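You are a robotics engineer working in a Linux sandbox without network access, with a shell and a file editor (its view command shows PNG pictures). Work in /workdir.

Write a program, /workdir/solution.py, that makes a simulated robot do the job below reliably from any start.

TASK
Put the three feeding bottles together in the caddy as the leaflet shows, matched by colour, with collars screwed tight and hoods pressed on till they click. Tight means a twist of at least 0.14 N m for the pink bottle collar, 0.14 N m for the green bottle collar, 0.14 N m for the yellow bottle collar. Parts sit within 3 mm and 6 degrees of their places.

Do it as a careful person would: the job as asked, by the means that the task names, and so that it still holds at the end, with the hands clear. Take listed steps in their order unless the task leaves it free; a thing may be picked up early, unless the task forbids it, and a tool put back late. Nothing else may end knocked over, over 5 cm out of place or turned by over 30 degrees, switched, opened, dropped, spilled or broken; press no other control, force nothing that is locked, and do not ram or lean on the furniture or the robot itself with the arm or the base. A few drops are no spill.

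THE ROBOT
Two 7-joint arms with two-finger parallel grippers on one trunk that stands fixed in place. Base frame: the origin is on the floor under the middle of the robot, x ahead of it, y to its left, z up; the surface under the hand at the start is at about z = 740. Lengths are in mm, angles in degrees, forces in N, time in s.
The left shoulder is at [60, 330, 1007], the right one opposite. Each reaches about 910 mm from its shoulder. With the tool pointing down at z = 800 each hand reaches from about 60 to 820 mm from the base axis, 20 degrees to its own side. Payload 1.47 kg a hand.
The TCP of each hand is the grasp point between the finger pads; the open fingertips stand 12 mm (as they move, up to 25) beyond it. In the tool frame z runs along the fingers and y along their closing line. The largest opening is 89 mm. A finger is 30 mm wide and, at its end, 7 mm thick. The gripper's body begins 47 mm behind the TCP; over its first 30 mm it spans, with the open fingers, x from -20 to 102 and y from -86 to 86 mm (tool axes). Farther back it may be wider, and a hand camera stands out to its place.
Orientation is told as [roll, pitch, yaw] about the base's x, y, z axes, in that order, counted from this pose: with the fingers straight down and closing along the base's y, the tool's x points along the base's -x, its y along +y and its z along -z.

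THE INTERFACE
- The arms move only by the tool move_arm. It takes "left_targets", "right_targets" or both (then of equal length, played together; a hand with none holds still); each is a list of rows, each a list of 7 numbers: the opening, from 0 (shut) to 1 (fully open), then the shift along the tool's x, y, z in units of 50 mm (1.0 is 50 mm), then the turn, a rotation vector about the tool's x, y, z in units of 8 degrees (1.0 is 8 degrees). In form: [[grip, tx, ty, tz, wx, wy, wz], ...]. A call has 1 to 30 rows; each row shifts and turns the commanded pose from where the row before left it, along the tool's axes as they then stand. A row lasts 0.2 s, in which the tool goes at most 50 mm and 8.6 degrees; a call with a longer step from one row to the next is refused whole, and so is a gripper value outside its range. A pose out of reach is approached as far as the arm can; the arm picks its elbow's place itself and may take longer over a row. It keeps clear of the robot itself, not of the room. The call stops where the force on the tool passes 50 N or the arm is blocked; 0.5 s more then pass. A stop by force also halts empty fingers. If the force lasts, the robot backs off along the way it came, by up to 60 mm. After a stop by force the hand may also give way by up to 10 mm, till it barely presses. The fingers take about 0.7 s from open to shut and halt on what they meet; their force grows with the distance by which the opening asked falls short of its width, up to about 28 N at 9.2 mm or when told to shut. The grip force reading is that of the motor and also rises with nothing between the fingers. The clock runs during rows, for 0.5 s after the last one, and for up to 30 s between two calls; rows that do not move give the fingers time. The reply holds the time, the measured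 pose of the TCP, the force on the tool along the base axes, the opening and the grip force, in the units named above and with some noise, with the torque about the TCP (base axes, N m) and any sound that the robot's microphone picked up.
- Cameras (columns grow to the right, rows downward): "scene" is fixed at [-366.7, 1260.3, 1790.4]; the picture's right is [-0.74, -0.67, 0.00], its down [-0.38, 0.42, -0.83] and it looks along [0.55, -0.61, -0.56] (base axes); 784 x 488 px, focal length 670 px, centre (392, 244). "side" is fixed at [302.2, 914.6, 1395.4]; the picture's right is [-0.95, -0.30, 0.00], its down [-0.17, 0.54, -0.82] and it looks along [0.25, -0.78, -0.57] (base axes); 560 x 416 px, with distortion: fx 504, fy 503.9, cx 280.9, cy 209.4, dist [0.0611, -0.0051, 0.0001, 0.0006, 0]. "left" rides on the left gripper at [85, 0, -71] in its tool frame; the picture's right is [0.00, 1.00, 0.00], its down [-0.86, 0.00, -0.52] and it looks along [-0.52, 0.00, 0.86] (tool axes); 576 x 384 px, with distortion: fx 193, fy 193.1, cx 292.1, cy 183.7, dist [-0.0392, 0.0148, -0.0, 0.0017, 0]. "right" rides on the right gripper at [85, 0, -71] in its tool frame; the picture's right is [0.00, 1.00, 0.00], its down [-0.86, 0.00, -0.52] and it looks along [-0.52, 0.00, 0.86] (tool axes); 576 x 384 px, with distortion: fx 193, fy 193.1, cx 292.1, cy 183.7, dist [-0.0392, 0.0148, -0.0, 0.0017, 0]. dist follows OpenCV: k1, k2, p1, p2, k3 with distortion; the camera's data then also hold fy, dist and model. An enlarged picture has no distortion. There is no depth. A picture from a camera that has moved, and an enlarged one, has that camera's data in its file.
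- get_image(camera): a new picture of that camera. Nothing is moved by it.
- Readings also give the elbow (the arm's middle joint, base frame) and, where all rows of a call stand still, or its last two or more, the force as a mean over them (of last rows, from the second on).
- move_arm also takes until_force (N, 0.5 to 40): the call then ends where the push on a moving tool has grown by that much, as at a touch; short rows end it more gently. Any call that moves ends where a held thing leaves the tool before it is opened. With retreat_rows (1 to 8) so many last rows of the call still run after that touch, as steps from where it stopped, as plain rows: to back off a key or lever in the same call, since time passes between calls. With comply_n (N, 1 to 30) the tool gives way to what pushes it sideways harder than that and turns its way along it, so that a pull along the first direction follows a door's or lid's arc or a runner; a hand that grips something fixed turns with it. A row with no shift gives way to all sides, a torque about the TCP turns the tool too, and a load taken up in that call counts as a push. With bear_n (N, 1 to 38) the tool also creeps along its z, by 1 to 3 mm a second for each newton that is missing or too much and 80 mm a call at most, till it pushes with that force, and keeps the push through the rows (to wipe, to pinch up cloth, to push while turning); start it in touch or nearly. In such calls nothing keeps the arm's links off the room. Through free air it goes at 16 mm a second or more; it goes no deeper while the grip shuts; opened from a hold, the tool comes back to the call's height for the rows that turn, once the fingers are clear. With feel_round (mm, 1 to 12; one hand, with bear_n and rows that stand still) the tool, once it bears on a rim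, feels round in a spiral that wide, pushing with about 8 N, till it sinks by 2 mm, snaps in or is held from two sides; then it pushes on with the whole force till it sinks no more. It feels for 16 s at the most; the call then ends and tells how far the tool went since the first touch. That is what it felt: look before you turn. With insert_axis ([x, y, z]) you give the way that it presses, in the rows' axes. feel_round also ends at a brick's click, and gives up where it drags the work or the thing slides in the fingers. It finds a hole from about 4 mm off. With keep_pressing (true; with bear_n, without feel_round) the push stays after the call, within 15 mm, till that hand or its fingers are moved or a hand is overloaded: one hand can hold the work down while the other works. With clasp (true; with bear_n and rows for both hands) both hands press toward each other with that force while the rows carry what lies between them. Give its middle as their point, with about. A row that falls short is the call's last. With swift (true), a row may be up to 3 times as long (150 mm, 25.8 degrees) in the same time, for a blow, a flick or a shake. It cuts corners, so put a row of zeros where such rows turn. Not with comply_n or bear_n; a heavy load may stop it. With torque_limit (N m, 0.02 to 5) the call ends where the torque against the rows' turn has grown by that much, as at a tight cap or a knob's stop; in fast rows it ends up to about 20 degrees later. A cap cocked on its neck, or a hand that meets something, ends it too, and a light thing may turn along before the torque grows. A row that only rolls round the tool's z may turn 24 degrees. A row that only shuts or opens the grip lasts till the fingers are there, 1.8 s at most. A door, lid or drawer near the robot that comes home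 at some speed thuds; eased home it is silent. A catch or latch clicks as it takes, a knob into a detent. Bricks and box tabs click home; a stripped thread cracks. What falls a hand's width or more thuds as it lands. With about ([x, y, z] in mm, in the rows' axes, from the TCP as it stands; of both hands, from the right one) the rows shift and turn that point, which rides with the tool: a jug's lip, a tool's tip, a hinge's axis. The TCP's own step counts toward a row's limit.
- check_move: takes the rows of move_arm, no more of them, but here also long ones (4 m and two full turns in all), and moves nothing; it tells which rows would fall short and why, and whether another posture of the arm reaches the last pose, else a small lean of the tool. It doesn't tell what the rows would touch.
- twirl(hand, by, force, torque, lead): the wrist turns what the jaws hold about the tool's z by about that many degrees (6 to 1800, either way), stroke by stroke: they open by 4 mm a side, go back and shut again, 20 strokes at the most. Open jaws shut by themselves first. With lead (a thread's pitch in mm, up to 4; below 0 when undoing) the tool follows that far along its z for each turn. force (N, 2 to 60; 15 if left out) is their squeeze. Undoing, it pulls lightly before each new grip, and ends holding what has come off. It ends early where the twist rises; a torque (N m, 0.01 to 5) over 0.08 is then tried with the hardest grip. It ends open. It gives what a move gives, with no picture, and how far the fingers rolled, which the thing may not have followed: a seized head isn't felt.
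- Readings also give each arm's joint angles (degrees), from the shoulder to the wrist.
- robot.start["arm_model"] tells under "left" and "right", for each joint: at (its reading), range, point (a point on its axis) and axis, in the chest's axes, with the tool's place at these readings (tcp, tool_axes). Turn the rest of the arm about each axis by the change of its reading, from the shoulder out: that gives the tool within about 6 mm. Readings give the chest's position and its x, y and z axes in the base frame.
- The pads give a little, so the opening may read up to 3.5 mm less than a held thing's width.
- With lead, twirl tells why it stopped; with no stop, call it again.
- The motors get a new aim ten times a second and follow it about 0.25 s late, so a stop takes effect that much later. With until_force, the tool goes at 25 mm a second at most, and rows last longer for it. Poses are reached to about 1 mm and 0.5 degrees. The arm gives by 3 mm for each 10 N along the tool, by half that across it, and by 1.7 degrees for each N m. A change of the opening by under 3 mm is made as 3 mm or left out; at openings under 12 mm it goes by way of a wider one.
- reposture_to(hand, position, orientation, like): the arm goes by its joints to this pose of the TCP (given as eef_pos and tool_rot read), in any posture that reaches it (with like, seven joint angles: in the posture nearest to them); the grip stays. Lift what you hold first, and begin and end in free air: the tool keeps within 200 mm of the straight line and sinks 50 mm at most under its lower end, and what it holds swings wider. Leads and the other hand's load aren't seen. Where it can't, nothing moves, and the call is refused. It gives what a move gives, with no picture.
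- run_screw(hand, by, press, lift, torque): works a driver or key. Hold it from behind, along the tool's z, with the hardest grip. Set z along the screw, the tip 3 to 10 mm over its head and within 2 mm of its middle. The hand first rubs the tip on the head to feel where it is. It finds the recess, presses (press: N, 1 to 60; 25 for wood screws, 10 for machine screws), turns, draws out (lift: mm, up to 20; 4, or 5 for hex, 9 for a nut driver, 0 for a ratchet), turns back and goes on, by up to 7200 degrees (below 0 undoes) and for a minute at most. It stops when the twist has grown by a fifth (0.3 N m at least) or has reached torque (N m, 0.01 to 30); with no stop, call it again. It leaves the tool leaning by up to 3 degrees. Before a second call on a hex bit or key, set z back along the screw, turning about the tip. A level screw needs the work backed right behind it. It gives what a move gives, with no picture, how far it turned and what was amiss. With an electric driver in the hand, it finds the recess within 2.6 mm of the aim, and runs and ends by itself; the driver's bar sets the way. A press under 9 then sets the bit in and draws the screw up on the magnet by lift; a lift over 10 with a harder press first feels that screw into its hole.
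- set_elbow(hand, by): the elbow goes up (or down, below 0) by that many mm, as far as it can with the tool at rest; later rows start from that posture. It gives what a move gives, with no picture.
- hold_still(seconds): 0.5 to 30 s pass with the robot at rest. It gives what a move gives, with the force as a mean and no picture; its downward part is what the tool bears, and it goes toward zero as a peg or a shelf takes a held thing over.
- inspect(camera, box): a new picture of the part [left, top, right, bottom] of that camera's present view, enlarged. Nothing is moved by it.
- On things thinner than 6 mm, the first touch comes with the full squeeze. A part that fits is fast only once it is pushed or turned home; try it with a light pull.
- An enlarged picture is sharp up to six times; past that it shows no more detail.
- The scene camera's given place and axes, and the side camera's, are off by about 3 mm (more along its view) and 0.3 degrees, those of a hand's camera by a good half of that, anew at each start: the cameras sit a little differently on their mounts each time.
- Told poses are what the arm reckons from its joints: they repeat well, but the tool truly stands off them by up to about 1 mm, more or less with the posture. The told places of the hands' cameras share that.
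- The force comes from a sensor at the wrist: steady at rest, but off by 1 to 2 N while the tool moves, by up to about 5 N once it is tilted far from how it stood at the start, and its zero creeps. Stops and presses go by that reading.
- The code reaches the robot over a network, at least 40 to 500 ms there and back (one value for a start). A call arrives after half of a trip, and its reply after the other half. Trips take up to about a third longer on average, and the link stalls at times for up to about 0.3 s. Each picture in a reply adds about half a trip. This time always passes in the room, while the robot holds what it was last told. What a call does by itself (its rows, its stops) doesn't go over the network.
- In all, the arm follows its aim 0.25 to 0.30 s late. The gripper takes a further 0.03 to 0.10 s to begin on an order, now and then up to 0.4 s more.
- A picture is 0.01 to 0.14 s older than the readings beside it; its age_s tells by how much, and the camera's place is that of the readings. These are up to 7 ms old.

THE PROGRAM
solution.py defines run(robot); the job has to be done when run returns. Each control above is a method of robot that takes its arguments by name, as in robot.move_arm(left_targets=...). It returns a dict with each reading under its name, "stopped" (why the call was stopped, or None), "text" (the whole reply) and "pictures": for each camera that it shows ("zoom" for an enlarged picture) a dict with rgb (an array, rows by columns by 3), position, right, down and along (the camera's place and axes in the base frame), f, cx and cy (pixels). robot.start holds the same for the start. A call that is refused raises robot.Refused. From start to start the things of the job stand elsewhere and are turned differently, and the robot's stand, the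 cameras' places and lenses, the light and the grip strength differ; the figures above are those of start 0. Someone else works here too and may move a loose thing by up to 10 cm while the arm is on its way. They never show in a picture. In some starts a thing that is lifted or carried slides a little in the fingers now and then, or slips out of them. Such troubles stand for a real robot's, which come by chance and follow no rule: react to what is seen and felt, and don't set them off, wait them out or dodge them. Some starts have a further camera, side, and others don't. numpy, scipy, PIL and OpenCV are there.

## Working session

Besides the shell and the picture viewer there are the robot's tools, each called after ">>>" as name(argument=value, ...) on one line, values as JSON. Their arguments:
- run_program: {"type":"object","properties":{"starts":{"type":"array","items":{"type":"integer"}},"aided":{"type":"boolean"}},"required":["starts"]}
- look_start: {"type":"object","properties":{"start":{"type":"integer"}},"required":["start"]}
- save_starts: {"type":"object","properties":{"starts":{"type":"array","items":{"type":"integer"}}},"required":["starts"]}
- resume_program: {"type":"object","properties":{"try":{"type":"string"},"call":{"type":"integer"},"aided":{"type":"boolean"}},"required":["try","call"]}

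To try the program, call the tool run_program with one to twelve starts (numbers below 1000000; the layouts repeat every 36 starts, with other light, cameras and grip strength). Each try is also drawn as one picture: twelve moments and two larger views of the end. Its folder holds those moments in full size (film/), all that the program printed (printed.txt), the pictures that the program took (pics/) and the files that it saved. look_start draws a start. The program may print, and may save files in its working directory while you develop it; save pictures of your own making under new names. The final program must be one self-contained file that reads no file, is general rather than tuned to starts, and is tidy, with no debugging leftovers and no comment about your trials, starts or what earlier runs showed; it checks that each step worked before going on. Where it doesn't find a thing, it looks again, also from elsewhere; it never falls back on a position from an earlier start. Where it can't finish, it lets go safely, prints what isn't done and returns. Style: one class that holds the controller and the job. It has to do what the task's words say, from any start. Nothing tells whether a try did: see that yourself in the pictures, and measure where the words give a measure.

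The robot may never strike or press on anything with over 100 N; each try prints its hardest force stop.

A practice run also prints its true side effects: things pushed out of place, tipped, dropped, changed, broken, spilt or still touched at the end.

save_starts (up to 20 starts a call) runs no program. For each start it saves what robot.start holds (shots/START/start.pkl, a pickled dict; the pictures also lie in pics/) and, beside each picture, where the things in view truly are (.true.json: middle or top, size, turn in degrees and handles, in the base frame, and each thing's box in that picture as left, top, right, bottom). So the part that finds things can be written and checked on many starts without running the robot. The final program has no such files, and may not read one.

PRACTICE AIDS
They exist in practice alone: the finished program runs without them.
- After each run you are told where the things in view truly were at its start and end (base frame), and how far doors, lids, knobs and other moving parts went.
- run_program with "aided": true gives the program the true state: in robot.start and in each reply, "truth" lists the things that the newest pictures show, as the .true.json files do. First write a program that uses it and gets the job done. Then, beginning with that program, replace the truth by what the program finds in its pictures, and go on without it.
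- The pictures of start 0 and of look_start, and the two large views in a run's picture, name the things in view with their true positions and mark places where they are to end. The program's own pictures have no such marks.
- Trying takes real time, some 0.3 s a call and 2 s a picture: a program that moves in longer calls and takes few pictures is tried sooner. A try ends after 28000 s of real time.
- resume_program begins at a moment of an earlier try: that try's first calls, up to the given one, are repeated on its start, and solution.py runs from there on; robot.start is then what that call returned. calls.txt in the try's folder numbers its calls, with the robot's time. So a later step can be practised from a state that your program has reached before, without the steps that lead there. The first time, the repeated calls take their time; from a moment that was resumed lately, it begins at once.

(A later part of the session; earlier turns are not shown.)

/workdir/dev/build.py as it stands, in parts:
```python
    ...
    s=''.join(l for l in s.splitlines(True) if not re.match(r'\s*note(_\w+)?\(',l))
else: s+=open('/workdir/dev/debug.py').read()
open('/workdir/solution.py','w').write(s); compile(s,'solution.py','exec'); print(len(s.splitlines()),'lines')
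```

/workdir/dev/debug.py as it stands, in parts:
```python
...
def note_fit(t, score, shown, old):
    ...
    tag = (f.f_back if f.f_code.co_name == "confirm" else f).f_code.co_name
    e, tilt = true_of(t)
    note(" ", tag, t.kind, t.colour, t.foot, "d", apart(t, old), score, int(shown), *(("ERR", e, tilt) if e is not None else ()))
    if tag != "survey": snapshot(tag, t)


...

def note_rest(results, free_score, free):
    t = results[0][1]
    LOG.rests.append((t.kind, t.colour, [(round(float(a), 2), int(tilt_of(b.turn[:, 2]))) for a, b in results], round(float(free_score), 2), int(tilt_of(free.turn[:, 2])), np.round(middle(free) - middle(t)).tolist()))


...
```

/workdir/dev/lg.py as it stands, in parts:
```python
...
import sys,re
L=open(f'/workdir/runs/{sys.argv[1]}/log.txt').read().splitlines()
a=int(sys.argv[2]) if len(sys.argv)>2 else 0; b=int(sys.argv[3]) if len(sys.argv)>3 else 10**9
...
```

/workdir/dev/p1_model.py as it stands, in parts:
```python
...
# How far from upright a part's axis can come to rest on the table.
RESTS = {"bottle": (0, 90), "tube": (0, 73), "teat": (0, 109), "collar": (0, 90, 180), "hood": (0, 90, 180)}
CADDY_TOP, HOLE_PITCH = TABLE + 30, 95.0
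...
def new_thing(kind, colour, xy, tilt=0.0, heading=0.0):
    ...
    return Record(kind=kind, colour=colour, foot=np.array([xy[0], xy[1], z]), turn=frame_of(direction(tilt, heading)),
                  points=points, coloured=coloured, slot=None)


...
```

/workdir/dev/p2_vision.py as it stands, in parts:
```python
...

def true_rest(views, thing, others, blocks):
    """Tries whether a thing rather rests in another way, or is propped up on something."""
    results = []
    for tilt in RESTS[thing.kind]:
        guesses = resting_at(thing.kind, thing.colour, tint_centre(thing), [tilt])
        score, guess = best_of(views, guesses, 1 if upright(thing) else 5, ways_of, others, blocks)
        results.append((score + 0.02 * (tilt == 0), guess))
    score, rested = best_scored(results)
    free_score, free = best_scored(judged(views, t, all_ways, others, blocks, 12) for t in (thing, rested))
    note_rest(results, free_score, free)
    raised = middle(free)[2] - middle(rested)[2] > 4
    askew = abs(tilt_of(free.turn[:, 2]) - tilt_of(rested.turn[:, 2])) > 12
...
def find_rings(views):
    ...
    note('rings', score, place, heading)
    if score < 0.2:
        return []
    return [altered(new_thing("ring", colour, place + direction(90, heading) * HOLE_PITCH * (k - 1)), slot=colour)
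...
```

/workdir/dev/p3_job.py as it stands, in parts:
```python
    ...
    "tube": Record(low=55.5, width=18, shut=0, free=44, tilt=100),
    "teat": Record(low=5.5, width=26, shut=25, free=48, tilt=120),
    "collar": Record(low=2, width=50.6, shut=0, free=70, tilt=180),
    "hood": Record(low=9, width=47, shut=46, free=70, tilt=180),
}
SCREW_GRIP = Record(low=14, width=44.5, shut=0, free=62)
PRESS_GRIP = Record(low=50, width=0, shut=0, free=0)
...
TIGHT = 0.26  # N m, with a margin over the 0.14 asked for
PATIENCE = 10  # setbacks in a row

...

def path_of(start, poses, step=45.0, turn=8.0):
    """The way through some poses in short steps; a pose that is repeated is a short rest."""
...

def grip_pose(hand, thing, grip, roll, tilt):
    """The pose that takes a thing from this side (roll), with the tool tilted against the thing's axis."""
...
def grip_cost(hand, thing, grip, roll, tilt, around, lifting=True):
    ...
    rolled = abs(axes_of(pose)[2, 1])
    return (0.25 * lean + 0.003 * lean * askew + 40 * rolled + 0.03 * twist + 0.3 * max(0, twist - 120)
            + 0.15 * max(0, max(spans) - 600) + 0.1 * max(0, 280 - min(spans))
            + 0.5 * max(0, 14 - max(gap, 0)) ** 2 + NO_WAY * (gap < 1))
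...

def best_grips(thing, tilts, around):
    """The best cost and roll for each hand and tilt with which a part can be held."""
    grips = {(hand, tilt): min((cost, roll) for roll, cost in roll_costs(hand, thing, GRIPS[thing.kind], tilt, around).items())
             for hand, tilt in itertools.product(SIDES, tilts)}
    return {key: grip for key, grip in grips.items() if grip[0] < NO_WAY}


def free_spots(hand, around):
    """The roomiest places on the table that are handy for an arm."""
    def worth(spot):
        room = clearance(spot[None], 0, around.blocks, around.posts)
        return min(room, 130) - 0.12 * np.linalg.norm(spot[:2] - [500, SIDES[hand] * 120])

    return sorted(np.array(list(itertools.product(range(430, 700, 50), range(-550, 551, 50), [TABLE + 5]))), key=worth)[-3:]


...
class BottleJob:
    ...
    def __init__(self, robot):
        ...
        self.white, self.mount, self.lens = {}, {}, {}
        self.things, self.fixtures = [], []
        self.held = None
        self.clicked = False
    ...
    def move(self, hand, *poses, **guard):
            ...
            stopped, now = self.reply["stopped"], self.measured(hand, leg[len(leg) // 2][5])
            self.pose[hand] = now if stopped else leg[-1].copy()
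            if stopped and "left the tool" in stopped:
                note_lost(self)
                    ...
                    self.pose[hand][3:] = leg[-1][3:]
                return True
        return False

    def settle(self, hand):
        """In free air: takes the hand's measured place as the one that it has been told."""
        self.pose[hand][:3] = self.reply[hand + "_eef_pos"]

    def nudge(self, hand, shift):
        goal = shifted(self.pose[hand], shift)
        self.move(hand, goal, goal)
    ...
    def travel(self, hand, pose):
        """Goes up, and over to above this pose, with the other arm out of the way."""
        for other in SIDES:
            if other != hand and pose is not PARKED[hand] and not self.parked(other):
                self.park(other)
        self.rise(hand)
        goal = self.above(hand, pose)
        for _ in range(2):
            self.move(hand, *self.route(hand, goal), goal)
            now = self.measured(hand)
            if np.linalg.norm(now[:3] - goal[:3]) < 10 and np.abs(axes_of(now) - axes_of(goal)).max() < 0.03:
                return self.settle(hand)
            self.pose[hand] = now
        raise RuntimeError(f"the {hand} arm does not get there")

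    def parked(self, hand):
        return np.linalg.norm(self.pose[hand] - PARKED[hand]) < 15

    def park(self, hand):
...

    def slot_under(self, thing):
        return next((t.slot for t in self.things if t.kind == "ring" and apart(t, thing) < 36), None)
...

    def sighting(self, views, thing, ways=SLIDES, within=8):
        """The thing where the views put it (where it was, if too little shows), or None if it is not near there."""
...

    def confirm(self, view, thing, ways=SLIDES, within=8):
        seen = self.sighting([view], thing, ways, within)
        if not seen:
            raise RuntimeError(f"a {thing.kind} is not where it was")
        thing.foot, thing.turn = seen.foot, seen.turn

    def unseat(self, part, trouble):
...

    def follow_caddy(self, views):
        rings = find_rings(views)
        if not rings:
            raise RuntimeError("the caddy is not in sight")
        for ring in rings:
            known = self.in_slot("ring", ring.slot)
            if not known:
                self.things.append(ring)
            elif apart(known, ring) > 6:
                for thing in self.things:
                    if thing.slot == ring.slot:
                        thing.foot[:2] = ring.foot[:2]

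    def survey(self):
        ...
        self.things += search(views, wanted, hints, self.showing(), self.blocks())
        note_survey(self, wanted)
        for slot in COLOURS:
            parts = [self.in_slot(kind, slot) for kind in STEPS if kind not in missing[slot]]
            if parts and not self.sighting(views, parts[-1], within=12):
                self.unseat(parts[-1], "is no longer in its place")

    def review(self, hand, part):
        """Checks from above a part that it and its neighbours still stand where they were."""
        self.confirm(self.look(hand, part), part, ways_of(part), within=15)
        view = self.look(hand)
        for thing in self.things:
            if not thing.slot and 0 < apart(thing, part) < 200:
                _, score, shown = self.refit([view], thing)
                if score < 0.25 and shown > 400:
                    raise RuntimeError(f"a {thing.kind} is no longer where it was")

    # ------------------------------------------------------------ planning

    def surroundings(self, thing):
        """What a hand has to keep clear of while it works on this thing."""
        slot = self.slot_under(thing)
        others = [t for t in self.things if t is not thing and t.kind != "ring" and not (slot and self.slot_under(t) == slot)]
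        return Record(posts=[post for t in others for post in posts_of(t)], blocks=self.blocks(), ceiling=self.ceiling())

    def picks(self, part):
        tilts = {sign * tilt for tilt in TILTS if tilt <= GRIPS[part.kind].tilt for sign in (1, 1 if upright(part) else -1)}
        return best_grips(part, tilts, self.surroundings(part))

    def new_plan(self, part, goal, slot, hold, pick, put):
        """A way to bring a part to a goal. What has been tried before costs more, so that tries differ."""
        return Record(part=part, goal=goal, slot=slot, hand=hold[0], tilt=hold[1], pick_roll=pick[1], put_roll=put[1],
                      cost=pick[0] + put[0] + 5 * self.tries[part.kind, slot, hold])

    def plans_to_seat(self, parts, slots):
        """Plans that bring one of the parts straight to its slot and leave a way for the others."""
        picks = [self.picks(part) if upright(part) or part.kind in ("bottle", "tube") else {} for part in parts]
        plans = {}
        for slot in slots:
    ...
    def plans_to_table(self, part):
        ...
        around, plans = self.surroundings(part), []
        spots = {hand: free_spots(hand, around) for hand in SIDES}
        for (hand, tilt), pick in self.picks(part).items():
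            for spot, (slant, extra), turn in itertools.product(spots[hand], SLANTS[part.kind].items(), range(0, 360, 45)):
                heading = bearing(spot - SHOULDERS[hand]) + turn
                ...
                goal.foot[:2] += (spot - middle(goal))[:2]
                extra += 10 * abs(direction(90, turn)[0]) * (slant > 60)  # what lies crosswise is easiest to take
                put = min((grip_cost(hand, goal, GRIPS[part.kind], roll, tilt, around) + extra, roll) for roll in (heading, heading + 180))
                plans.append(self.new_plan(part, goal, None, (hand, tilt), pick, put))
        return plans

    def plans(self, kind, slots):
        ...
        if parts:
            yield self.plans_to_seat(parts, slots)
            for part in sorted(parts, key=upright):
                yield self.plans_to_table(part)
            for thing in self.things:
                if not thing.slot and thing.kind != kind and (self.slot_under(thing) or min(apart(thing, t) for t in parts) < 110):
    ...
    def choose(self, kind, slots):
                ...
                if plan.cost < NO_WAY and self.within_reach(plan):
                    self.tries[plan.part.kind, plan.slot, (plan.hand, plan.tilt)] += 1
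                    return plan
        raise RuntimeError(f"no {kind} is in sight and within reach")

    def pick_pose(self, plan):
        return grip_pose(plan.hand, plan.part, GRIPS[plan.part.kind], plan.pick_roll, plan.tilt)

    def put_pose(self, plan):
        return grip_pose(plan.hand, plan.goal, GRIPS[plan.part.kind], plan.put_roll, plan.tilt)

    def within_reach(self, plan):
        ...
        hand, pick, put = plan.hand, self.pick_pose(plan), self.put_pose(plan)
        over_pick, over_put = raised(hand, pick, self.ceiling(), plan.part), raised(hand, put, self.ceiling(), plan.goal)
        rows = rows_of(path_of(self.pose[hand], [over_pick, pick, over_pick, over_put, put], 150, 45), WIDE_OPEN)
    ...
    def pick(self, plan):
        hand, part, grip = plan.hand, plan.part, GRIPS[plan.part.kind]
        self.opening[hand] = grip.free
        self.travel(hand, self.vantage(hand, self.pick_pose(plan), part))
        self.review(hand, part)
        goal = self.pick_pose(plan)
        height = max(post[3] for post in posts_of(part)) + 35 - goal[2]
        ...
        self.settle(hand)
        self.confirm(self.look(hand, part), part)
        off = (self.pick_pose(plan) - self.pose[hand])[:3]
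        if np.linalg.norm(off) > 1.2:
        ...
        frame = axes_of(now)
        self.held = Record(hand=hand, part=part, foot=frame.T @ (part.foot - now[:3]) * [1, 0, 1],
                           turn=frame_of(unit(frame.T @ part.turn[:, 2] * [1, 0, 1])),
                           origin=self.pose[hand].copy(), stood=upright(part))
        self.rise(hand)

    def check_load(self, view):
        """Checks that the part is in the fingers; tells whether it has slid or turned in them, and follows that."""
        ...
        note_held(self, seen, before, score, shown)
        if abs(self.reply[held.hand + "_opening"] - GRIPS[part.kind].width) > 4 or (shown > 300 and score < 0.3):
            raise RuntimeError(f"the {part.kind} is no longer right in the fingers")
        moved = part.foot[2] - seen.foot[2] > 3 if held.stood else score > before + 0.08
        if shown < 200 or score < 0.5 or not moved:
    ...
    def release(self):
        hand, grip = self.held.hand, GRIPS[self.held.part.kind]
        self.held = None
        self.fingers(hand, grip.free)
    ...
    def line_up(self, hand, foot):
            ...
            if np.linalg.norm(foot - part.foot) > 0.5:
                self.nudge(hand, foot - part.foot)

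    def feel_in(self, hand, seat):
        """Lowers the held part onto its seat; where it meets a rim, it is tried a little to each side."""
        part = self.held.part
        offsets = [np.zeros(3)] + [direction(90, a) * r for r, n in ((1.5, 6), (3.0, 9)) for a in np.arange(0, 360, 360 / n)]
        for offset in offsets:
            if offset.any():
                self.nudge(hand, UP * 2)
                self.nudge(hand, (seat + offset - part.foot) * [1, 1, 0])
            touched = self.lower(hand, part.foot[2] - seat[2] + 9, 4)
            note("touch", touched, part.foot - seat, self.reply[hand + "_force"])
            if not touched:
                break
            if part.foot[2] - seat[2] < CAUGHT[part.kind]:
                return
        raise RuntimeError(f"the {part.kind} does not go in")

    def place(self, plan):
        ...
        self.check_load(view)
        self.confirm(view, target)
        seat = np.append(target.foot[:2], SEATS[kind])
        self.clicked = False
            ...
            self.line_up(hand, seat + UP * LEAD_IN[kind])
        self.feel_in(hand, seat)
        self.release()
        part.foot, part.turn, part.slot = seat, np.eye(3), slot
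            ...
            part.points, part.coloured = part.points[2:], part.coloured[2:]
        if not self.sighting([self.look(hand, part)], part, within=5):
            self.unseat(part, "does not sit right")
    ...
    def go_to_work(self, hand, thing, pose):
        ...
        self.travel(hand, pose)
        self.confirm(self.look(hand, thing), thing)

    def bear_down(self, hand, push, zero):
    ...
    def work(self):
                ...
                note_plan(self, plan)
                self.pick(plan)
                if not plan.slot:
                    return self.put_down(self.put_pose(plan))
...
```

View /workdir/tmp/m.png

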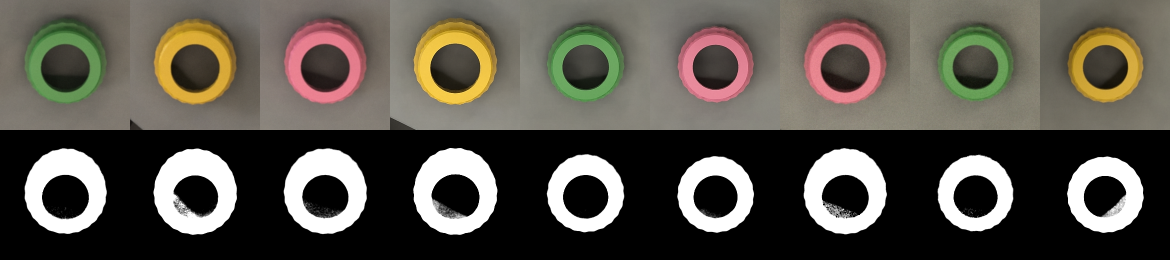

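```bash
cd /workdir && cp -r dev tmp/dev_020 && python - <<'E'
import re
def sub(path, pairs):
    s=open(path).read()
    for a,b in pairs:
        assert s.count(a)==1,(s.count(a),a)
        s=s.replace(a,b)
    open(path,'w').write(s)
sub('dev/p1_model.py',[
('"tube": (0, 73), "teat": (0, 109), "collar": (0, 90, 180), "hood": (0, 90, 180)}',
 '"tube": (0, 73, 128, 180), "teat": (0, 109),\n         "collar": (0, 90, 180), "hood": (0, 90, 180)}'),
('points=points, coloured=coloured, slot=None)','points=points, coloured=coloured, slot=None, reviewed=False)'),
])
sub('dev/p2_vision.py',[
('''def true_rest(views, thing, others, blocks):
    """Tries whether a thing rather rests in another way, or is propped up on something."""
    results = []
    for tilt in RESTS[thing.kind]:
        guesses = resting_at(thing.kind, thing.colour, tint_centre(thing), [tilt])
        score, guess = best_of(views, guesses, 1 if upright(thing) else 5, ways_of, others, blocks)
        results.append((score + 0.02 * (tilt == 0), guess))
    score, rested = best_scored(results)
    free_score, free = best_scored(judged(views, t, all_ways, others, blocks, 12) for t in (thing, rested))
    note_rest(results, free_score, free)
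''','''def best_rest(views, thing, others, blocks):
    """The likeliest way in which a thing rests on the table at its place, with its score."""
    results = []
    for tilt in RESTS[thing.kind]:
        guesses = resting_at(thing.kind, thing.colour, tint_centre(thing), [tilt])
        score, guess = best_of(views, guesses, 2 if upright(thing) else 5, ways_of, others, blocks)
        results.append((score + 0.03 * (tilt == 0), guess))
    note_rests(results)
    return best_scored(results)


def true_rest(views, thing, others, blocks):
    """Tries whether a thing rather rests in another way, or is propped up on something."""
    score, rested = best_rest(views, thing, others, blocks)
    free_score, free = best_scored(judged(views, t, all_ways, others, blocks, 12) for t in (thing, rested))
    note_free(free_score, free)
'''),
('    if score < 0.2:\n        return []','    if score < 0.13:\n        return []'),
])
sub('dev/p3_job.py',[
('Record(low=5.5, width=26, shut=25, free=48, tilt=120)','Record(low=5.5, width=25, shut=21, free=48, tilt=120)'),
('Record(low=9, width=47, shut=46, free=70, tilt=180),\n}\n','Record(low=9, width=49.5, shut=46, free=70, tilt=180),\n}\nSTEM_GRIP = Record(low=6, width=8, shut=0, free=34, tilt=180)  # for a tube that rests on its knob\n'),
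('PATIENCE = 10  # setbacks in a row','PATIENCE = 14  # fresh starts in a row that get no further'),
('''def grip_pose(hand, thing, grip, roll, tilt):''','''def grip_for(part):
    return STEM_GRIP if part.kind == "tube" and tilt_of(part.turn[:, 2]) > 100 else GRIPS[part.kind]


def grip_pose(hand, thing, grip, roll, tilt):'''),
('''    return (0.25 * lean + 0.003 * lean * askew + 40 * rolled + 0.03 * twist + 0.3 * max(0, twist - 120)
            + 0.15''','''    return (0.25 * lean + 1.2 * max(0, lean - 55) + 0.003 * lean * askew + 40 * rolled
            + 0.03 * twist + 0.3 * max(0, twist - 120)
            + 0.15'''),
('''def best_grips(thing, tilts, around):
    """The best cost and roll for each hand and tilt with which a part can be held."""
    grips = {(hand, tilt): min((cost, roll) for roll, cost in roll_costs(hand, thing, GRIPS[thing.kind], tilt, around).items())
''','''def best_grips(thing, tilts, around):
    """The best cost and roll for each hand and tilt with which a part can be held."""
    grip = grip_for(thing)
    grips = {(hand, tilt): min((cost, roll) for roll, cost in roll_costs(hand, thing, grip, tilt, around).items())
'''),
('''    return {key: grip for key, grip in grips.items() if grip[0] < NO_WAY}''','''    return {hold: best for hold, best in grips.items() if best[0] < NO_WAY}'''),
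('''def free_spots(hand, around):
    """The roomiest places on the table that are handy for an arm."""
    def worth(spot):
        room = clearance(spot[None], 0, around.blocks, around.posts)
        return min(room, 130) - 0.12 * np.linalg.norm(spot[:2] - [500, SIDES[hand] * 120])

    return sorted(np.array(list(itertools.product(range(430, 700, 50), range(-550, 551, 50), [TABLE + 5]))), key=worth)[-3:]
''','''def free_spots(hand, around, area):
    """The roomiest places that are handy for an arm, well within the area where the things stood."""
    def worth(spot):
        room, inside = clearance(spot[None], 0, around.blocks, around.posts), -(area @ [*spot[:2], 1]).max()
        return min(room, 120) + 1.2 * min(inside, 70) - 0.12 * np.linalg.norm(spot[:2] - [540, SIDES[hand] * 120])

    spots = itertools.product(range(380, 760, 30), range(-540, 541, 30), [TABLE + 5])
    return sorted(np.array(list(spots)), key=worth)[-1:-10:-4]
'''),
('''        self.things, self.fixtures = [], []
''','''        self.things, self.fixtures, self.area = [], [], None
'''),
('''            self.pose[hand] = now if stopped else leg[-1].copy()
''','''            short = "out of reach" in self.reply["text"] and not close_to(now, leg[-1])
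            self.pose[hand] = now if stopped or short else leg[-1].copy()
'''),
('''                return True
        return False

    def settle(self, hand):
        """In free air: takes the hand's measured place as the one that it has been told."""
        self.pose[hand][:3] = self.reply[hand + "_eef_pos"]
''','''                return True
            if short:
                break
        return False

    def settle(self, hand):
        """In free air: takes the hand's measured pose as the one that it has been told."""
        self.pose[hand] = self.measured(hand)
'''),
('''def path_of(start,''','''def close_to(pose, goal, within=3.0):
    return np.linalg.norm((pose - goal)[:3]) < within and np.abs(axes_of(pose) - axes_of(goal)).max() < 0.03


def path_of(start,'''),
('''        for other in SIDES:
            if other != hand and pose is not PARKED[hand] and not self.parked(other):
                self.park(other)
        self.rise(hand)
        goal = self.above(hand, pose)
        for _ in range(2):
            self.move(hand, *self.route(hand, goal), goal)
            now = self.measured(hand)
            if np.linalg.norm(now[:3] - goal[:3]) < 10 and np.abs(axes_of(now) - axes_of(goal)).max() < 0.03:
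                return self.settle(hand)
            self.pose[hand] = now
        raise RuntimeError(f"the {hand} arm does not get there")

    def parked(self, hand):
        return np.linalg.norm(self.pose[hand] - PARKED[hand]) < 15
''','''        if pose is not PARKED[hand]:
            self.make_way_for(hand)
        self.rise(hand)
        goal = self.above(hand, pose)
        for _ in range(3):
            self.move(hand, *self.route(hand, goal), goal)
            self.settle(hand)
            if close_to(self.pose[hand], goal, 10):
                return
        raise RuntimeError(f"the {hand} arm does not get there")

    def make_way_for(self, hand):
        for other in SIDES:
            if other != hand and not self.parked(other):
                self.park(other)

    def parked(self, hand):
        return np.linalg.norm(self.pose[hand] - PARKED[hand]) < 15
'''),
('''    def confirm(self, view, thing, ways=SLIDES, within=8):
        seen = self.sighting([view], thing, ways, within)
        if not seen:
            raise RuntimeError(f"a {thing.kind} is not where it was")
        thing.foot, thing.turn = seen.foot, seen.turn
''','''    def adopt(self, thing, seen):
        """Takes over where a thing has been seen; what shares its hole goes along."""
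        for other in self.things:
            if thing.slot and other.slot == thing.slot:
                other.foot = np.append(seen.foot[:2], other.foot[2])
        thing.foot, thing.turn = seen.foot, seen.turn

    def confirm(self, views, thing, ways=SLIDES, within=12):
        seen = self.sighting(views, thing, ways, within)
        if not seen:
            raise RuntimeError(f"a {thing.kind} is not where it was")
        self.adopt(thing, seen)
'''),
('''    def follow_caddy(self, views):
        rings = find_rings(views)
        if not rings:
            raise RuntimeError("the caddy is not in sight")
        for ring in rings:
            known = self.in_slot("ring", ring.slot)
            if not known:
                self.things.append(ring)
            elif apart(known, ring) > 6:
                for thing in self.things:
                    if thing.slot == ring.slot:
                        thing.foot[:2] = ring.foot[:2]
''','''    def follow_caddy(self, views):
        """Finds the caddy, unless it is seen to stand where it stood."""
        if self.things and sum(bool(self.sighting(views, self.top_of(slot))) for slot in COLOURS) >= 2:
            return
        rings = find_rings(views)
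        if not rings:
            raise RuntimeError("the caddy is not in sight")
        self.things = self.things or rings
        for ring in rings:
            self.adopt(self.in_slot("ring", ring.slot), ring)
'''),
('''    def slot_under(self, thing):''','''    def top_of(self, slot):
        return next(filter(None, (self.in_slot(kind, slot) for kind in (*STEPS[::-1], "ring"))))

    def slot_under(self, thing):'''),
('''    def sighting(self, views, thing, ways=SLIDES, within=8):''','''    def sighting(self, views, thing, ways=SLIDES, within=12):'''),
('''        note_survey(self, wanted)
        for slot in COLOURS:
            parts = [self.in_slot(kind, slot) for kind in STEPS if kind not in missing[slot]]
            if parts and not self.sighting(views, parts[-1], within=12):
                self.unseat(parts[-1], "is no longer in its place")

    def review(self, hand, part):
        """Checks from above a part that it and its neighbours still stand where they were."""
        self.confirm(self.look(hand, part), part, ways_of(part), within=15)
        view = self.look(hand)
        for thing in self.things:
''','''        note_survey(self, wanted)
        if self.area is None:
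            self.area = ConvexHull([t.foot[:2] for t in self.things], qhull_options="QJ").equations
        for top in map(self.top_of, COLOURS):
            seen = self.sighting(views, top)
            if seen and apart(seen, top) > 3:
                self.adopt(top, seen)
            if not seen and top.kind != "ring":
                self.unseat(top, "is no longer in its place")

    def rests_as_thought(self, view, part):
        """Checks at close range how a part rests, and takes over what is found."""
        if part.reviewed:
            return True
        part.reviewed = True
        score = self.refit([view], part, ways_of(part))[1]
        other_score, other = best_rest([view], part, [t for t in self.showing() if t is not part], self.blocks())
        note_review(part, score, other_score, other)
        if other_score < max(score + 0.05, 0.75) or other.turn[:, 2] @ part.turn[:, 2] > 0.94:
            return True
        self.adopt(part, other)
        return False

    def check_neighbours(self, hand, part):
        view = self.look(hand)
        for thing in self.things:
'''),
('''        tilts = {sign * tilt for tilt in TILTS if tilt <= GRIPS[part.kind].tilt for sign in (1, 1 if upright(part) else -1)}
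''','''        signs = (1,) if upright(part) else (1, -1)
        tilts = {sign * tilt for tilt in TILTS for sign in signs if tilt <= grip_for(part).tilt}
'''),
('''        return Record(part=part, goal=goal, slot=slot, hand=hold[0], tilt=hold[1], pick_roll=pick[1], put_roll=put[1],
                      cost=''','''        return Record(part=part, goal=goal, slot=slot, grip=grip_for(part), hand=hold[0], tilt=hold[1],
                      pick_roll=pick[1], put_roll=put[1], cost='''),
('''        picks = [self.picks(part) if upright(part) or part.kind in ("bottle", "tube") else {} for part in parts]
''','''        steepest = 95 if parts[0].kind in ("bottle", "tube") else 15
        picks = [self.picks(part) if tilt_of(part.turn[:, 2]) < steepest else {} for part in parts]
'''),
('''        spots = {hand: free_spots(hand, around) for hand in SIDES}
        for (hand, tilt), pick in self.picks(part).items():
            for spot''','''        spots = {hand: free_spots(hand, around, self.area) for hand in SIDES}
        detour = 30 + 15 * self.tries["detour", part.kind]
        for (hand, tilt), pick in self.picks(part).items():
            options = []
            for spot'''),
('''                extra += 10 * abs(direction(90, turn)[0]) * (slant > 60)  # what lies crosswise is easiest to take
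                put = min((grip_cost(hand, goal, GRIPS[part.kind], roll, tilt, around) + extra, roll) for roll in (heading, heading + 180))
                plans.append(self.new_plan(part, goal, None, (hand, tilt), pick, put))
        return plans
''','''                extra += detour + 10 * (1 + direction(90, turn)[0]) * (slant > 60)  # best with its top to the robot
                for roll in (heading, heading + 180):
                    put = grip_cost(hand, goal, grip_for(part), roll, tilt, around) + extra, roll
                    options.append(self.new_plan(part, goal, None, (hand, tilt), pick, put))
            plans.append(min(options, key=lambda plan: plan.cost))
        return plans
'''),
('''            yield self.plans_to_seat(parts, slots)
            for part in sorted(parts, key=upright):
                yield self.plans_to_table(part)
''','''            yield self.plans_to_seat(parts, slots) + sum((self.plans_to_table(t) for t in parts if not upright(t)), [])
            for part in filter(upright, parts):
                yield self.plans_to_table(part)
'''),
('''                    self.tries[plan.part.kind, plan.slot, (plan.hand, plan.tilt)] += 1
''','''                    self.tries[plan.part.kind, plan.slot, (plan.hand, plan.tilt)] += 1
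                    self.tries["detour", plan.part.kind] += not plan.slot
'''),
('grip_pose(plan.hand, plan.part, GRIPS[plan.part.kind], plan.pick_roll','grip_pose(plan.hand, plan.part, plan.grip, plan.pick_roll'),
('grip_pose(plan.hand, plan.goal, GRIPS[plan.part.kind], plan.put_roll','grip_pose(plan.hand, plan.goal, plan.grip, plan.put_roll'),
('''        over_pick, over_put = raised''','''        self.make_way_for(hand)
        over_pick, over_put = raised'''),
('''        hand, part, grip = plan.hand, plan.part, GRIPS[plan.part.kind]
        self.opening[hand] = grip.free
        self.travel(hand, self.vantage(hand, self.pick_pose(plan), part))
        self.review(hand, part)
''','''        """Takes a part up, and tells whether it did: one that rests otherwise than thought needs a new plan."""
        hand, part, grip = plan.hand, plan.part, plan.grip
        self.opening[hand] = grip.free
        self.travel(hand, self.vantage(hand, self.pick_pose(plan), part))
        view = self.look(hand, part)
        if not self.rests_as_thought(view, part):
            return False
        self.confirm([view], part, ways_of(part), within=20)
        self.check_neighbours(hand, part)
'''),
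('''        self.confirm(self.look(hand, part), part)
        off''','''        self.confirm([self.look(hand, part)] + [view] * (not upright(part)), part, within=8)
        off'''),
('''        self.held = Record(hand=hand, part=part, foot=''','''        self.held = Record(hand=hand, part=part, grip=grip, foot='''),
('''stood=upright(part))
        self.rise(hand)
''','''stood=upright(part))
        self.rise(hand)
        return True
'''),
('''"_opening"] - GRIPS[part.kind].width) > 4''','''"_opening"] - held.grip.width) > 4'''),
('''        moved = part.foot[2] - seen.foot[2] > 3 if held.stood''','''        moved = part.foot[2] - seen.foot[2] > 3 + np.hypot(*now[3:5]) / 10 if held.stood'''),
('''        hand, grip = self.held.hand, GRIPS[self.held.part.kind]
''','''        hand, grip = self.held.hand, self.held.grip
'''),
('''                self.nudge(hand, foot - part.foot)

''','''                self.nudge(hand, foot - part.foot)
        if np.linalg.norm(foot - part.foot) > 3:
            raise RuntimeError(f"the {hand} arm does not get there")

'''),
('''        """Lowers the held part onto its seat; where it meets a rim, it is tried a little to each side."""
        part = self.held.part
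        offsets = [np.zeros(3)] + [direction(90, a) * r for r, n in ((1.5, 6), (3.0, 9)) for a in np.arange(0, 360, 360 / n)]
        for offset in offsets:
            if offset.any():
                self.nudge(hand, UP * 2)
                self.nudge(hand, (seat + offset - part.foot) * [1, 1, 0])
            touched = self.lower(hand, part.foot[2] - seat[2] + 9, 4)
            note("touch", touched, part.foot - seat, self.reply[hand + "_force"])
            if not touched:
                break
            if part.foot[2] - seat[2] < CAUGHT[part.kind]:
                return
        raise RuntimeError(f"the {part.kind} does not go in")
''','''        """Lowers the held part onto its seat, and tells whether it went in. On a rim it is tried to each side.

        The height of a part that was lying is not known as well: if it gets no deeper anywhere, it is in."""
        part, heights = self.held.part, []
        circles = [direction(90, a) * r for r, n in ((1.6, 5), (3.2, 8)) for a in np.arange(0, 360, 360 / n)]
        for offset in (np.zeros(3), *circles, np.zeros(3)):
            if heights:
                self.nudge(hand, UP * 2)
                self.nudge(hand, (seat + offset - part.foot) * [1, 1, 0])
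            if not self.lower(hand, part.foot[2] - seat[2] + 14, 4):
                return False
            heights.append(part.foot[2] - seat[2])
            note("touch", part.foot - seat, self.reply[hand + "_force"])
            if heights[-1] < CAUGHT[part.kind] or heights[-1] < min(heights[0] - 3.5, 12):
                return True
        return not self.held.stood and heights[-1] < 12
'''),
('''        self.confirm(view, target)
''','''        self.confirm([view], target)
'''),
('''        self.feel_in(hand, seat)
''','''        if not self.feel_in(hand, seat):
            self.tries["refused", slot] += 1
            if kind in ("teat", "collar") and self.tries["refused", slot] % 2 == 0:
                self.unseat(self.top_of(slot), "seems to sit askew")
            raise RuntimeError(f"{name_of(kind, slot)} does not go in")
'''),
('''part, within=5):''','''part, within=4):'''),
('''        self.confirm(self.look(hand, thing), thing)
''','''        self.confirm([self.look(hand, thing)], thing)
'''),
('''                self.pick(plan)
                if not plan.slot:''','''                if not self.pick(plan):
                    continue
                if not plan.slot:'''),
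])
sub('dev/debug.py',[
('''def note_rest(results, free_score, free):
    t = results[0][1]
    LOG.rests.append((t.kind, t.colour, [(round(float(a), 2), int(tilt_of(b.turn[:, 2]))) for a, b in results], round(float(free_score), 2), int(tilt_of(free.turn[:, 2])), np.round(middle(free) - middle(t)).tolist()))
''','''def note_rests(results):
    LOG.results = results


def note_free(free_score, free):
    results = LOG.results
    t = results[0][1]
    LOG.rests.append((t.kind, t.colour, [(round(float(a), 2), int(tilt_of(b.turn[:, 2]))) for a, b in results], round(float(free_score), 2), int(tilt_of(free.turn[:, 2])), np.round(middle(free) - middle(t)).tolist()))


def note_review(part, score, other_score, other):
    if not upright(part) or not upright(other):
        note("  rests", part.kind, int(tilt_of(part.turn[:, 2])), int(bearing(part.turn[:, 2])), score, [(round(float(a), 2), int(tilt_of(b.turn[:, 2])), int(bearing(b.turn[:, 2]))) for a, b in LOG.results], true_of(other))
    snapshot("rests", part)
'''),
('''    if tag != "survey": snapshot''','''    if tag not in ("survey", "<genexpr>"): snapshot'''),
('''    e, tilt = true_of(t)
    note(" ", tag,''','''    e, tilt = true_of(t)
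    if tag != "<genexpr>": note(" ", tag,'''),
])
sub('dev/v.py',[
('''def note_rest(results, free_score, free):
    t =''','''def note_rests(r): RESTLOG.append(r)
def note_free(free_score, free):
    results = RESTLOG.pop()
    t ='''),
])
sub('dev/plans.py',[("    return j\n","    j.area=ConvexHull([t.foot[:2] for t in j.things]).equations; j.make_way_for=lambda h:None\n    return j\n"),
("            if not p.slot: line+='TABLE '; break\n","""            if not p.slot:
                line+=f'TABLE({p.hand[0]}{p.tilt}/{p.cost:.0f} {int(tilt_of(p.goal.turn[:,2]))} to {int(bearing(p.goal.turn[:,2]))} {p.goal.foot[:2].round()}) '; p.part.foot,p.part.turn=p.goal.foot,p.goal.turn; continue
""")])
E
python dev/build.py && (python dev/plans.py 3 22 31 2 27 & python dev/v.py 39 58 31 41 27; wait)
```

```text
1510 lines
3: bot l0/4 l8/5 l22/18 tub r0/0 l15/8 r-30/29 tea r0/0 r0/0 r15/10 col r0/0 (l0,300) r0/0 (r0,300) r8/7 (l0,300) hoo l0/0 r0/1 l0/2  16
22: bot l0/0 l0/0 l0/0 tub r0/0 r0/0 l55/29 tea r0/0 r0/0 l0/0 col r0/0 (l0,300) r0/0 (r0,300) l22/12 (r0,300) hoo l0/0 l0/0 r8/4  23
31: bot l0/0 l8/7 l30/15 tub r8/6 l15/8 r38/30 tea r0/0 r8/6 l15/10 col l0/0 (l0,300) l8/4 (l0,300) l8/4 (l0,300) hoo l0/0 l0/0 l0/1  17
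2: bot l15/11 l22/15 l30/23 tub r0/1 l8/5 r38/23 tea r0/0 r15/11 l22/13 col r0/0 (l0,300) r15/11 (l8,180) l22/13 (l38,120) hoo l0/1 l8/4 l22/16  10
27: bot l8/4 l22/18 l38/27 tub r0/4 r30/18 r46/25 tea r0/2 r15/8 l15/8 col r0/3 (r8,240) r15/8 (r15,120) r22/13 (l8,180) hoo l8/4 l22/14 l38/32  10
39 15 time 1.7 20.3
      tilt tube blue 73 73 [-0.8  1.3] [ 724.8 -176.6  743.8]
    bottle 0.78 1.9 | collar 0.77 1.0 | hood 0.87 1.8 | ring 0.70 1.8 | teat 0.86 1.3 | tube 0.81 1.5 |
      ('collar', 'yellow', [(0.8, 0), (0.51, 89), (0.76, 180)], 0.77, 2, [-0.0, 0.0, 0.0])
      ('tube', 'blue', [(0.03, 0), (0.81, 73), (0.61, 128), (0.57, 180)], 0.85, 72, [69.0, -12.0, -30.0])
58 15 time 1.4 24.6
      tilt tube blue 73 73 [-0.9  1.6] [ 525.7 -144.6  743.8]
    bottle 0.74 2.6 | collar 0.79 1.1 | hood 0.88 1.3 | ring 0.58 0.8 | teat 0.83 1.0 | tube 0.78 1.8 |
      ('tube', 'blue', [(0.31, 0), (0.78, 73), (0.56, 128), (0.59, 180)], 0.84, 73, [4.0, 3.0, -32.0])
31 15 time 1.5 20.5
      tilt tube blue 2 4 [-2.5 -1.1] [ 722.8 -175.3  745.8]
      tilt tube blue 73 73 [-2.5 -0.6] [713.  -19.1 743.8]
    bottle 0.78 2.1 | collar 0.77 1.3 | hood 0.86 2.5 | ring 0.49 1.8 | teat 0.86 1.7 | tube 0.81 2.7 |
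      ('tube', 'blue', [(0.8, 0), (0.0, 73), (0.07, 127), (0.41, 180)], 0.91, 3, [-2.0, 1.0, 6.0])
      ('collar', 'yellow', [(0.8, 0), (0.5, 89), (0.77, 180)], 0.79, 3, [0.0, 1.0, 2.0])
      ('tube', 'blue', [(0.03, 0), (0.81, 73), (0.66, 128), (0.55, 180)], 0.83, 71, [12.0, -37.0, -30.0])
41 15 time 1.3 20.1
    bottle 0.72 1.3 | collar 0.74 2.1 | hood 0.84 1.9 | ring 0.42 1.7 | teat 0.80 1.5 | tube 0.80 2.6 |
      ('tube', 'blue', [(0.85, 0), (0.42, 73), (0.45, 128), (0.51, 180)], 0.9, 3, [-1.0, 1.0, 3.0])
27 15 time 1.5 19.6
    bottle 0.76 0.6 | collar 0.79 1.3 | hood 0.85 1.4 | ring 0.65 1.9 | teat 0.84 1.8 | tube 0.86 1.6 |
```

```bash
cd /workdir && cat > dev/resurvey.py <<'E'
# resurvey.py RUN call ... : runs the search again on a saved survey
import sys,time; sys.path.insert(0,'/workdir/dev')
from sv import *
def again(run,call):
    s,V=survey_of(run,call); LOG.truth=s['truth']; LOG.rests.clear(); t0=time.time()
    j=BottleJob.__new__(BottleJob); j.things=[altered(t,reviewed=False) for t in s['things'] if t.slot]
    missing={slot:[k for k in STEPS if not j.in_slot(k,slot)] for slot in COLOURS}
    hints=[j.seated(k[0],slot) for slot,k in missing.items() if k]
    F=search(V,s['wanted'],hints,j.showing(),s['blocks'])
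    print(run,s['call'],len(F),'of',len(s['wanted']),round(time.time()-t0,1))
    for t,r in zip(F,LOG.rests):
        e,tl=true_of(t)
        if not upright(t) or t.foot[2]>741 or (e is not None and (tl>3 or np.linalg.norm(e)>4)): print('    ',t.kind,t.colour,t.foot.round(),int(tilt_of(t.turn[:,2])),int(bearing(t.turn[:,2])),r[2:5],e,tl)
    return s,V,F
if __name__=='__main__':
    for a in sys.argv[1:]:
        if not a.isdigit(): run=a
        else: again(run,int(a))
E
(python dev/resurvey.py 020_start3 173 215 309 & python dev/resurvey.py 020_start31 281 020_start27 814 020_start2 165; wait)
```

```text
020_start31 272 10 of 10 14.0
     tube blue [712. -12. 788.] 128 89 ([(0.03, 0), (0.66, 73), (0.86, 128), (0.61, 180)], 0.88, 128) [-1.38 -0.44  0.26] 128
020_start27 814 1 of 1 0.9
     hood pink [494.  66. 766.] 89 -124 ([(0.82, 0), (0.91, 89), (0.77, 180)], 0.93, 87) [-0.28  1.14 -0.2 ] 90
020_start2 162 10 of 10 25.6
     tube blue [ 539. -151.  742.] 50 17 ([(0.51, 0), (0.47, 73), (0.47, 128), (0.51, 180)], 0.83, 50) [-0.41 -0.63  0.3 ] 51
020_start3 173 10 of 10 13.6
     collar yellow [ 459. -123.  760.] 180 45 ([(0.78, 0), (0.54, 89), (0.78, 180)], 0.79, 175) [ 0.35 -0.29  0.  ] 0
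     tube blue [ 766. -133.  788.] 128 -40 ([(0.34, 0), (0.75, 73), (0.86, 128), (0.7, 180)], 0.88, 129) [ 0.03 -0.    0.26] 128
020_start3 215 10 of 10 14.5
     tube blue [ 767. -134.  788.] 128 -40 ([(0.43, 0), (0.74, 73), (0.86, 128), (0.71, 180)], 0.87, 128) [ 0.58 -1.19  0.26] 128
020_start3 302 10 of 10 14.7
     tube blue [ 753. -173.  788.] 128 2 ([(0.38, 0), (0.71, 73), (0.88, 128), (0.71, 180)], 0.89, 128) [0.48 0.05 0.26] 128
```

```bash
cd /workdir && sed -i 's/2 if upright(thing) else 5, ways_of/2 if upright(thing) else 6, ways_of/; s/score + 0.03 \* (tilt == 0)/score + 0.05 * (tilt == 0)/' dev/p2_vision.py && cat > dev/sabotage.py <<'E'


# ======== development: drops parts on purpose
_pick = BottleJob.pick


def pick(self, plan):
    if not hasattr(self, "rng"):
        self.rng = np.random.default_rng(int(abs(sum(self.robot.start["pictures"]["scene"]["position"])) * 1000))
        self.sab = {kind: self.rng.integers(0, 3) for kind in STEPS if self.rng.random() < SHARE.get(kind, 0.6)}
        note("SABOTAGE", self.sab)
    if not _pick(self, plan):
        return False
    kind, hand = plan.part.kind, plan.hand
    if plan.slot and self.sab.get(kind, -1) == sum(k == kind for k, _ in self.done):
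        del self.sab[kind]
        pose = self.pose[hand].copy()
        pose[3:5] += direction(90, self.rng.uniform(0, 360))[:2] * self.rng.uniform(3, 30)
        self.move(hand, pose)
        note("DROP", kind, plan.part.foot, int(tilt_of(plan.part.turn[:, 2])), "t", self.reply["time"])
        self.held = None
        self.fingers(hand, 80)
        raise RuntimeError("dropped on purpose")
    return True


BottleJob.pick = pick
SHARE = {}
E
cat > dev/build.py <<'E'
import sys,re
s=''.join(open(f'/workdir/dev/{p}.py').read() for p in ('p1_model','p2_vision','p3_job'))
if 'final' in sys.argv:
    s=''.join(l for l in s.splitlines(True) if not re.match(r'\s*note(_\w+)?\(',l))
else: s+=open('/workdir/dev/debug.py').read()
if 'sab' in sys.argv: s+=open('/workdir/dev/sabotage.py').read()
open('/workdir/solution.py','w').write(s); compile(s,'solution.py','exec'); print(len(s.splitlines()),'lines')
E
cat > dev/brief.py <<'E'
# brief.py RUNPREFIX : what happened in each try
import sys,glob,re
for d in sorted(glob.glob(f'/workdir/runs/{sys.argv[1]}*')):
    print('==',d.split('/')[-1]); last=None
    try: L=open(d+'/log.txt').read().splitlines()
    except OSError: print(open(d+'/printed.txt').read()[-1500:]); continue
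    for l in L:
        l=re.sub(r', ',',',l).replace('.0,',',').replace('.0]',']')
        if 'PLAN' in l and ('-> (' in l or not re.search(r'\] 0 \[',l)): print(re.sub(r' \[[^\]]*\] \[[^\]]*\] t.*','',l)[:120])
        elif re.search(r'PRINT|LOST|DROP|Traceback|Error|cpu',l) and 'on purpose' not in l and 'slipped out' not in l: print(l.replace('PRINT ','')[:150])
        elif re.match(r'#\d+       \w+ \w+ \[',l):
            k=re.sub(r' \(\[.*\)','',re.sub(r'^#\d+ +','',l))
            if last!=k.split('[')[0]+k.split('tilt')[1][:4]: print('   ',l.split()[0],k[:110])
            last=k.split('[')[0]+k.split('tilt')[1][:4]
E
python dev/build.py sab
```

```text
1538 lines
```

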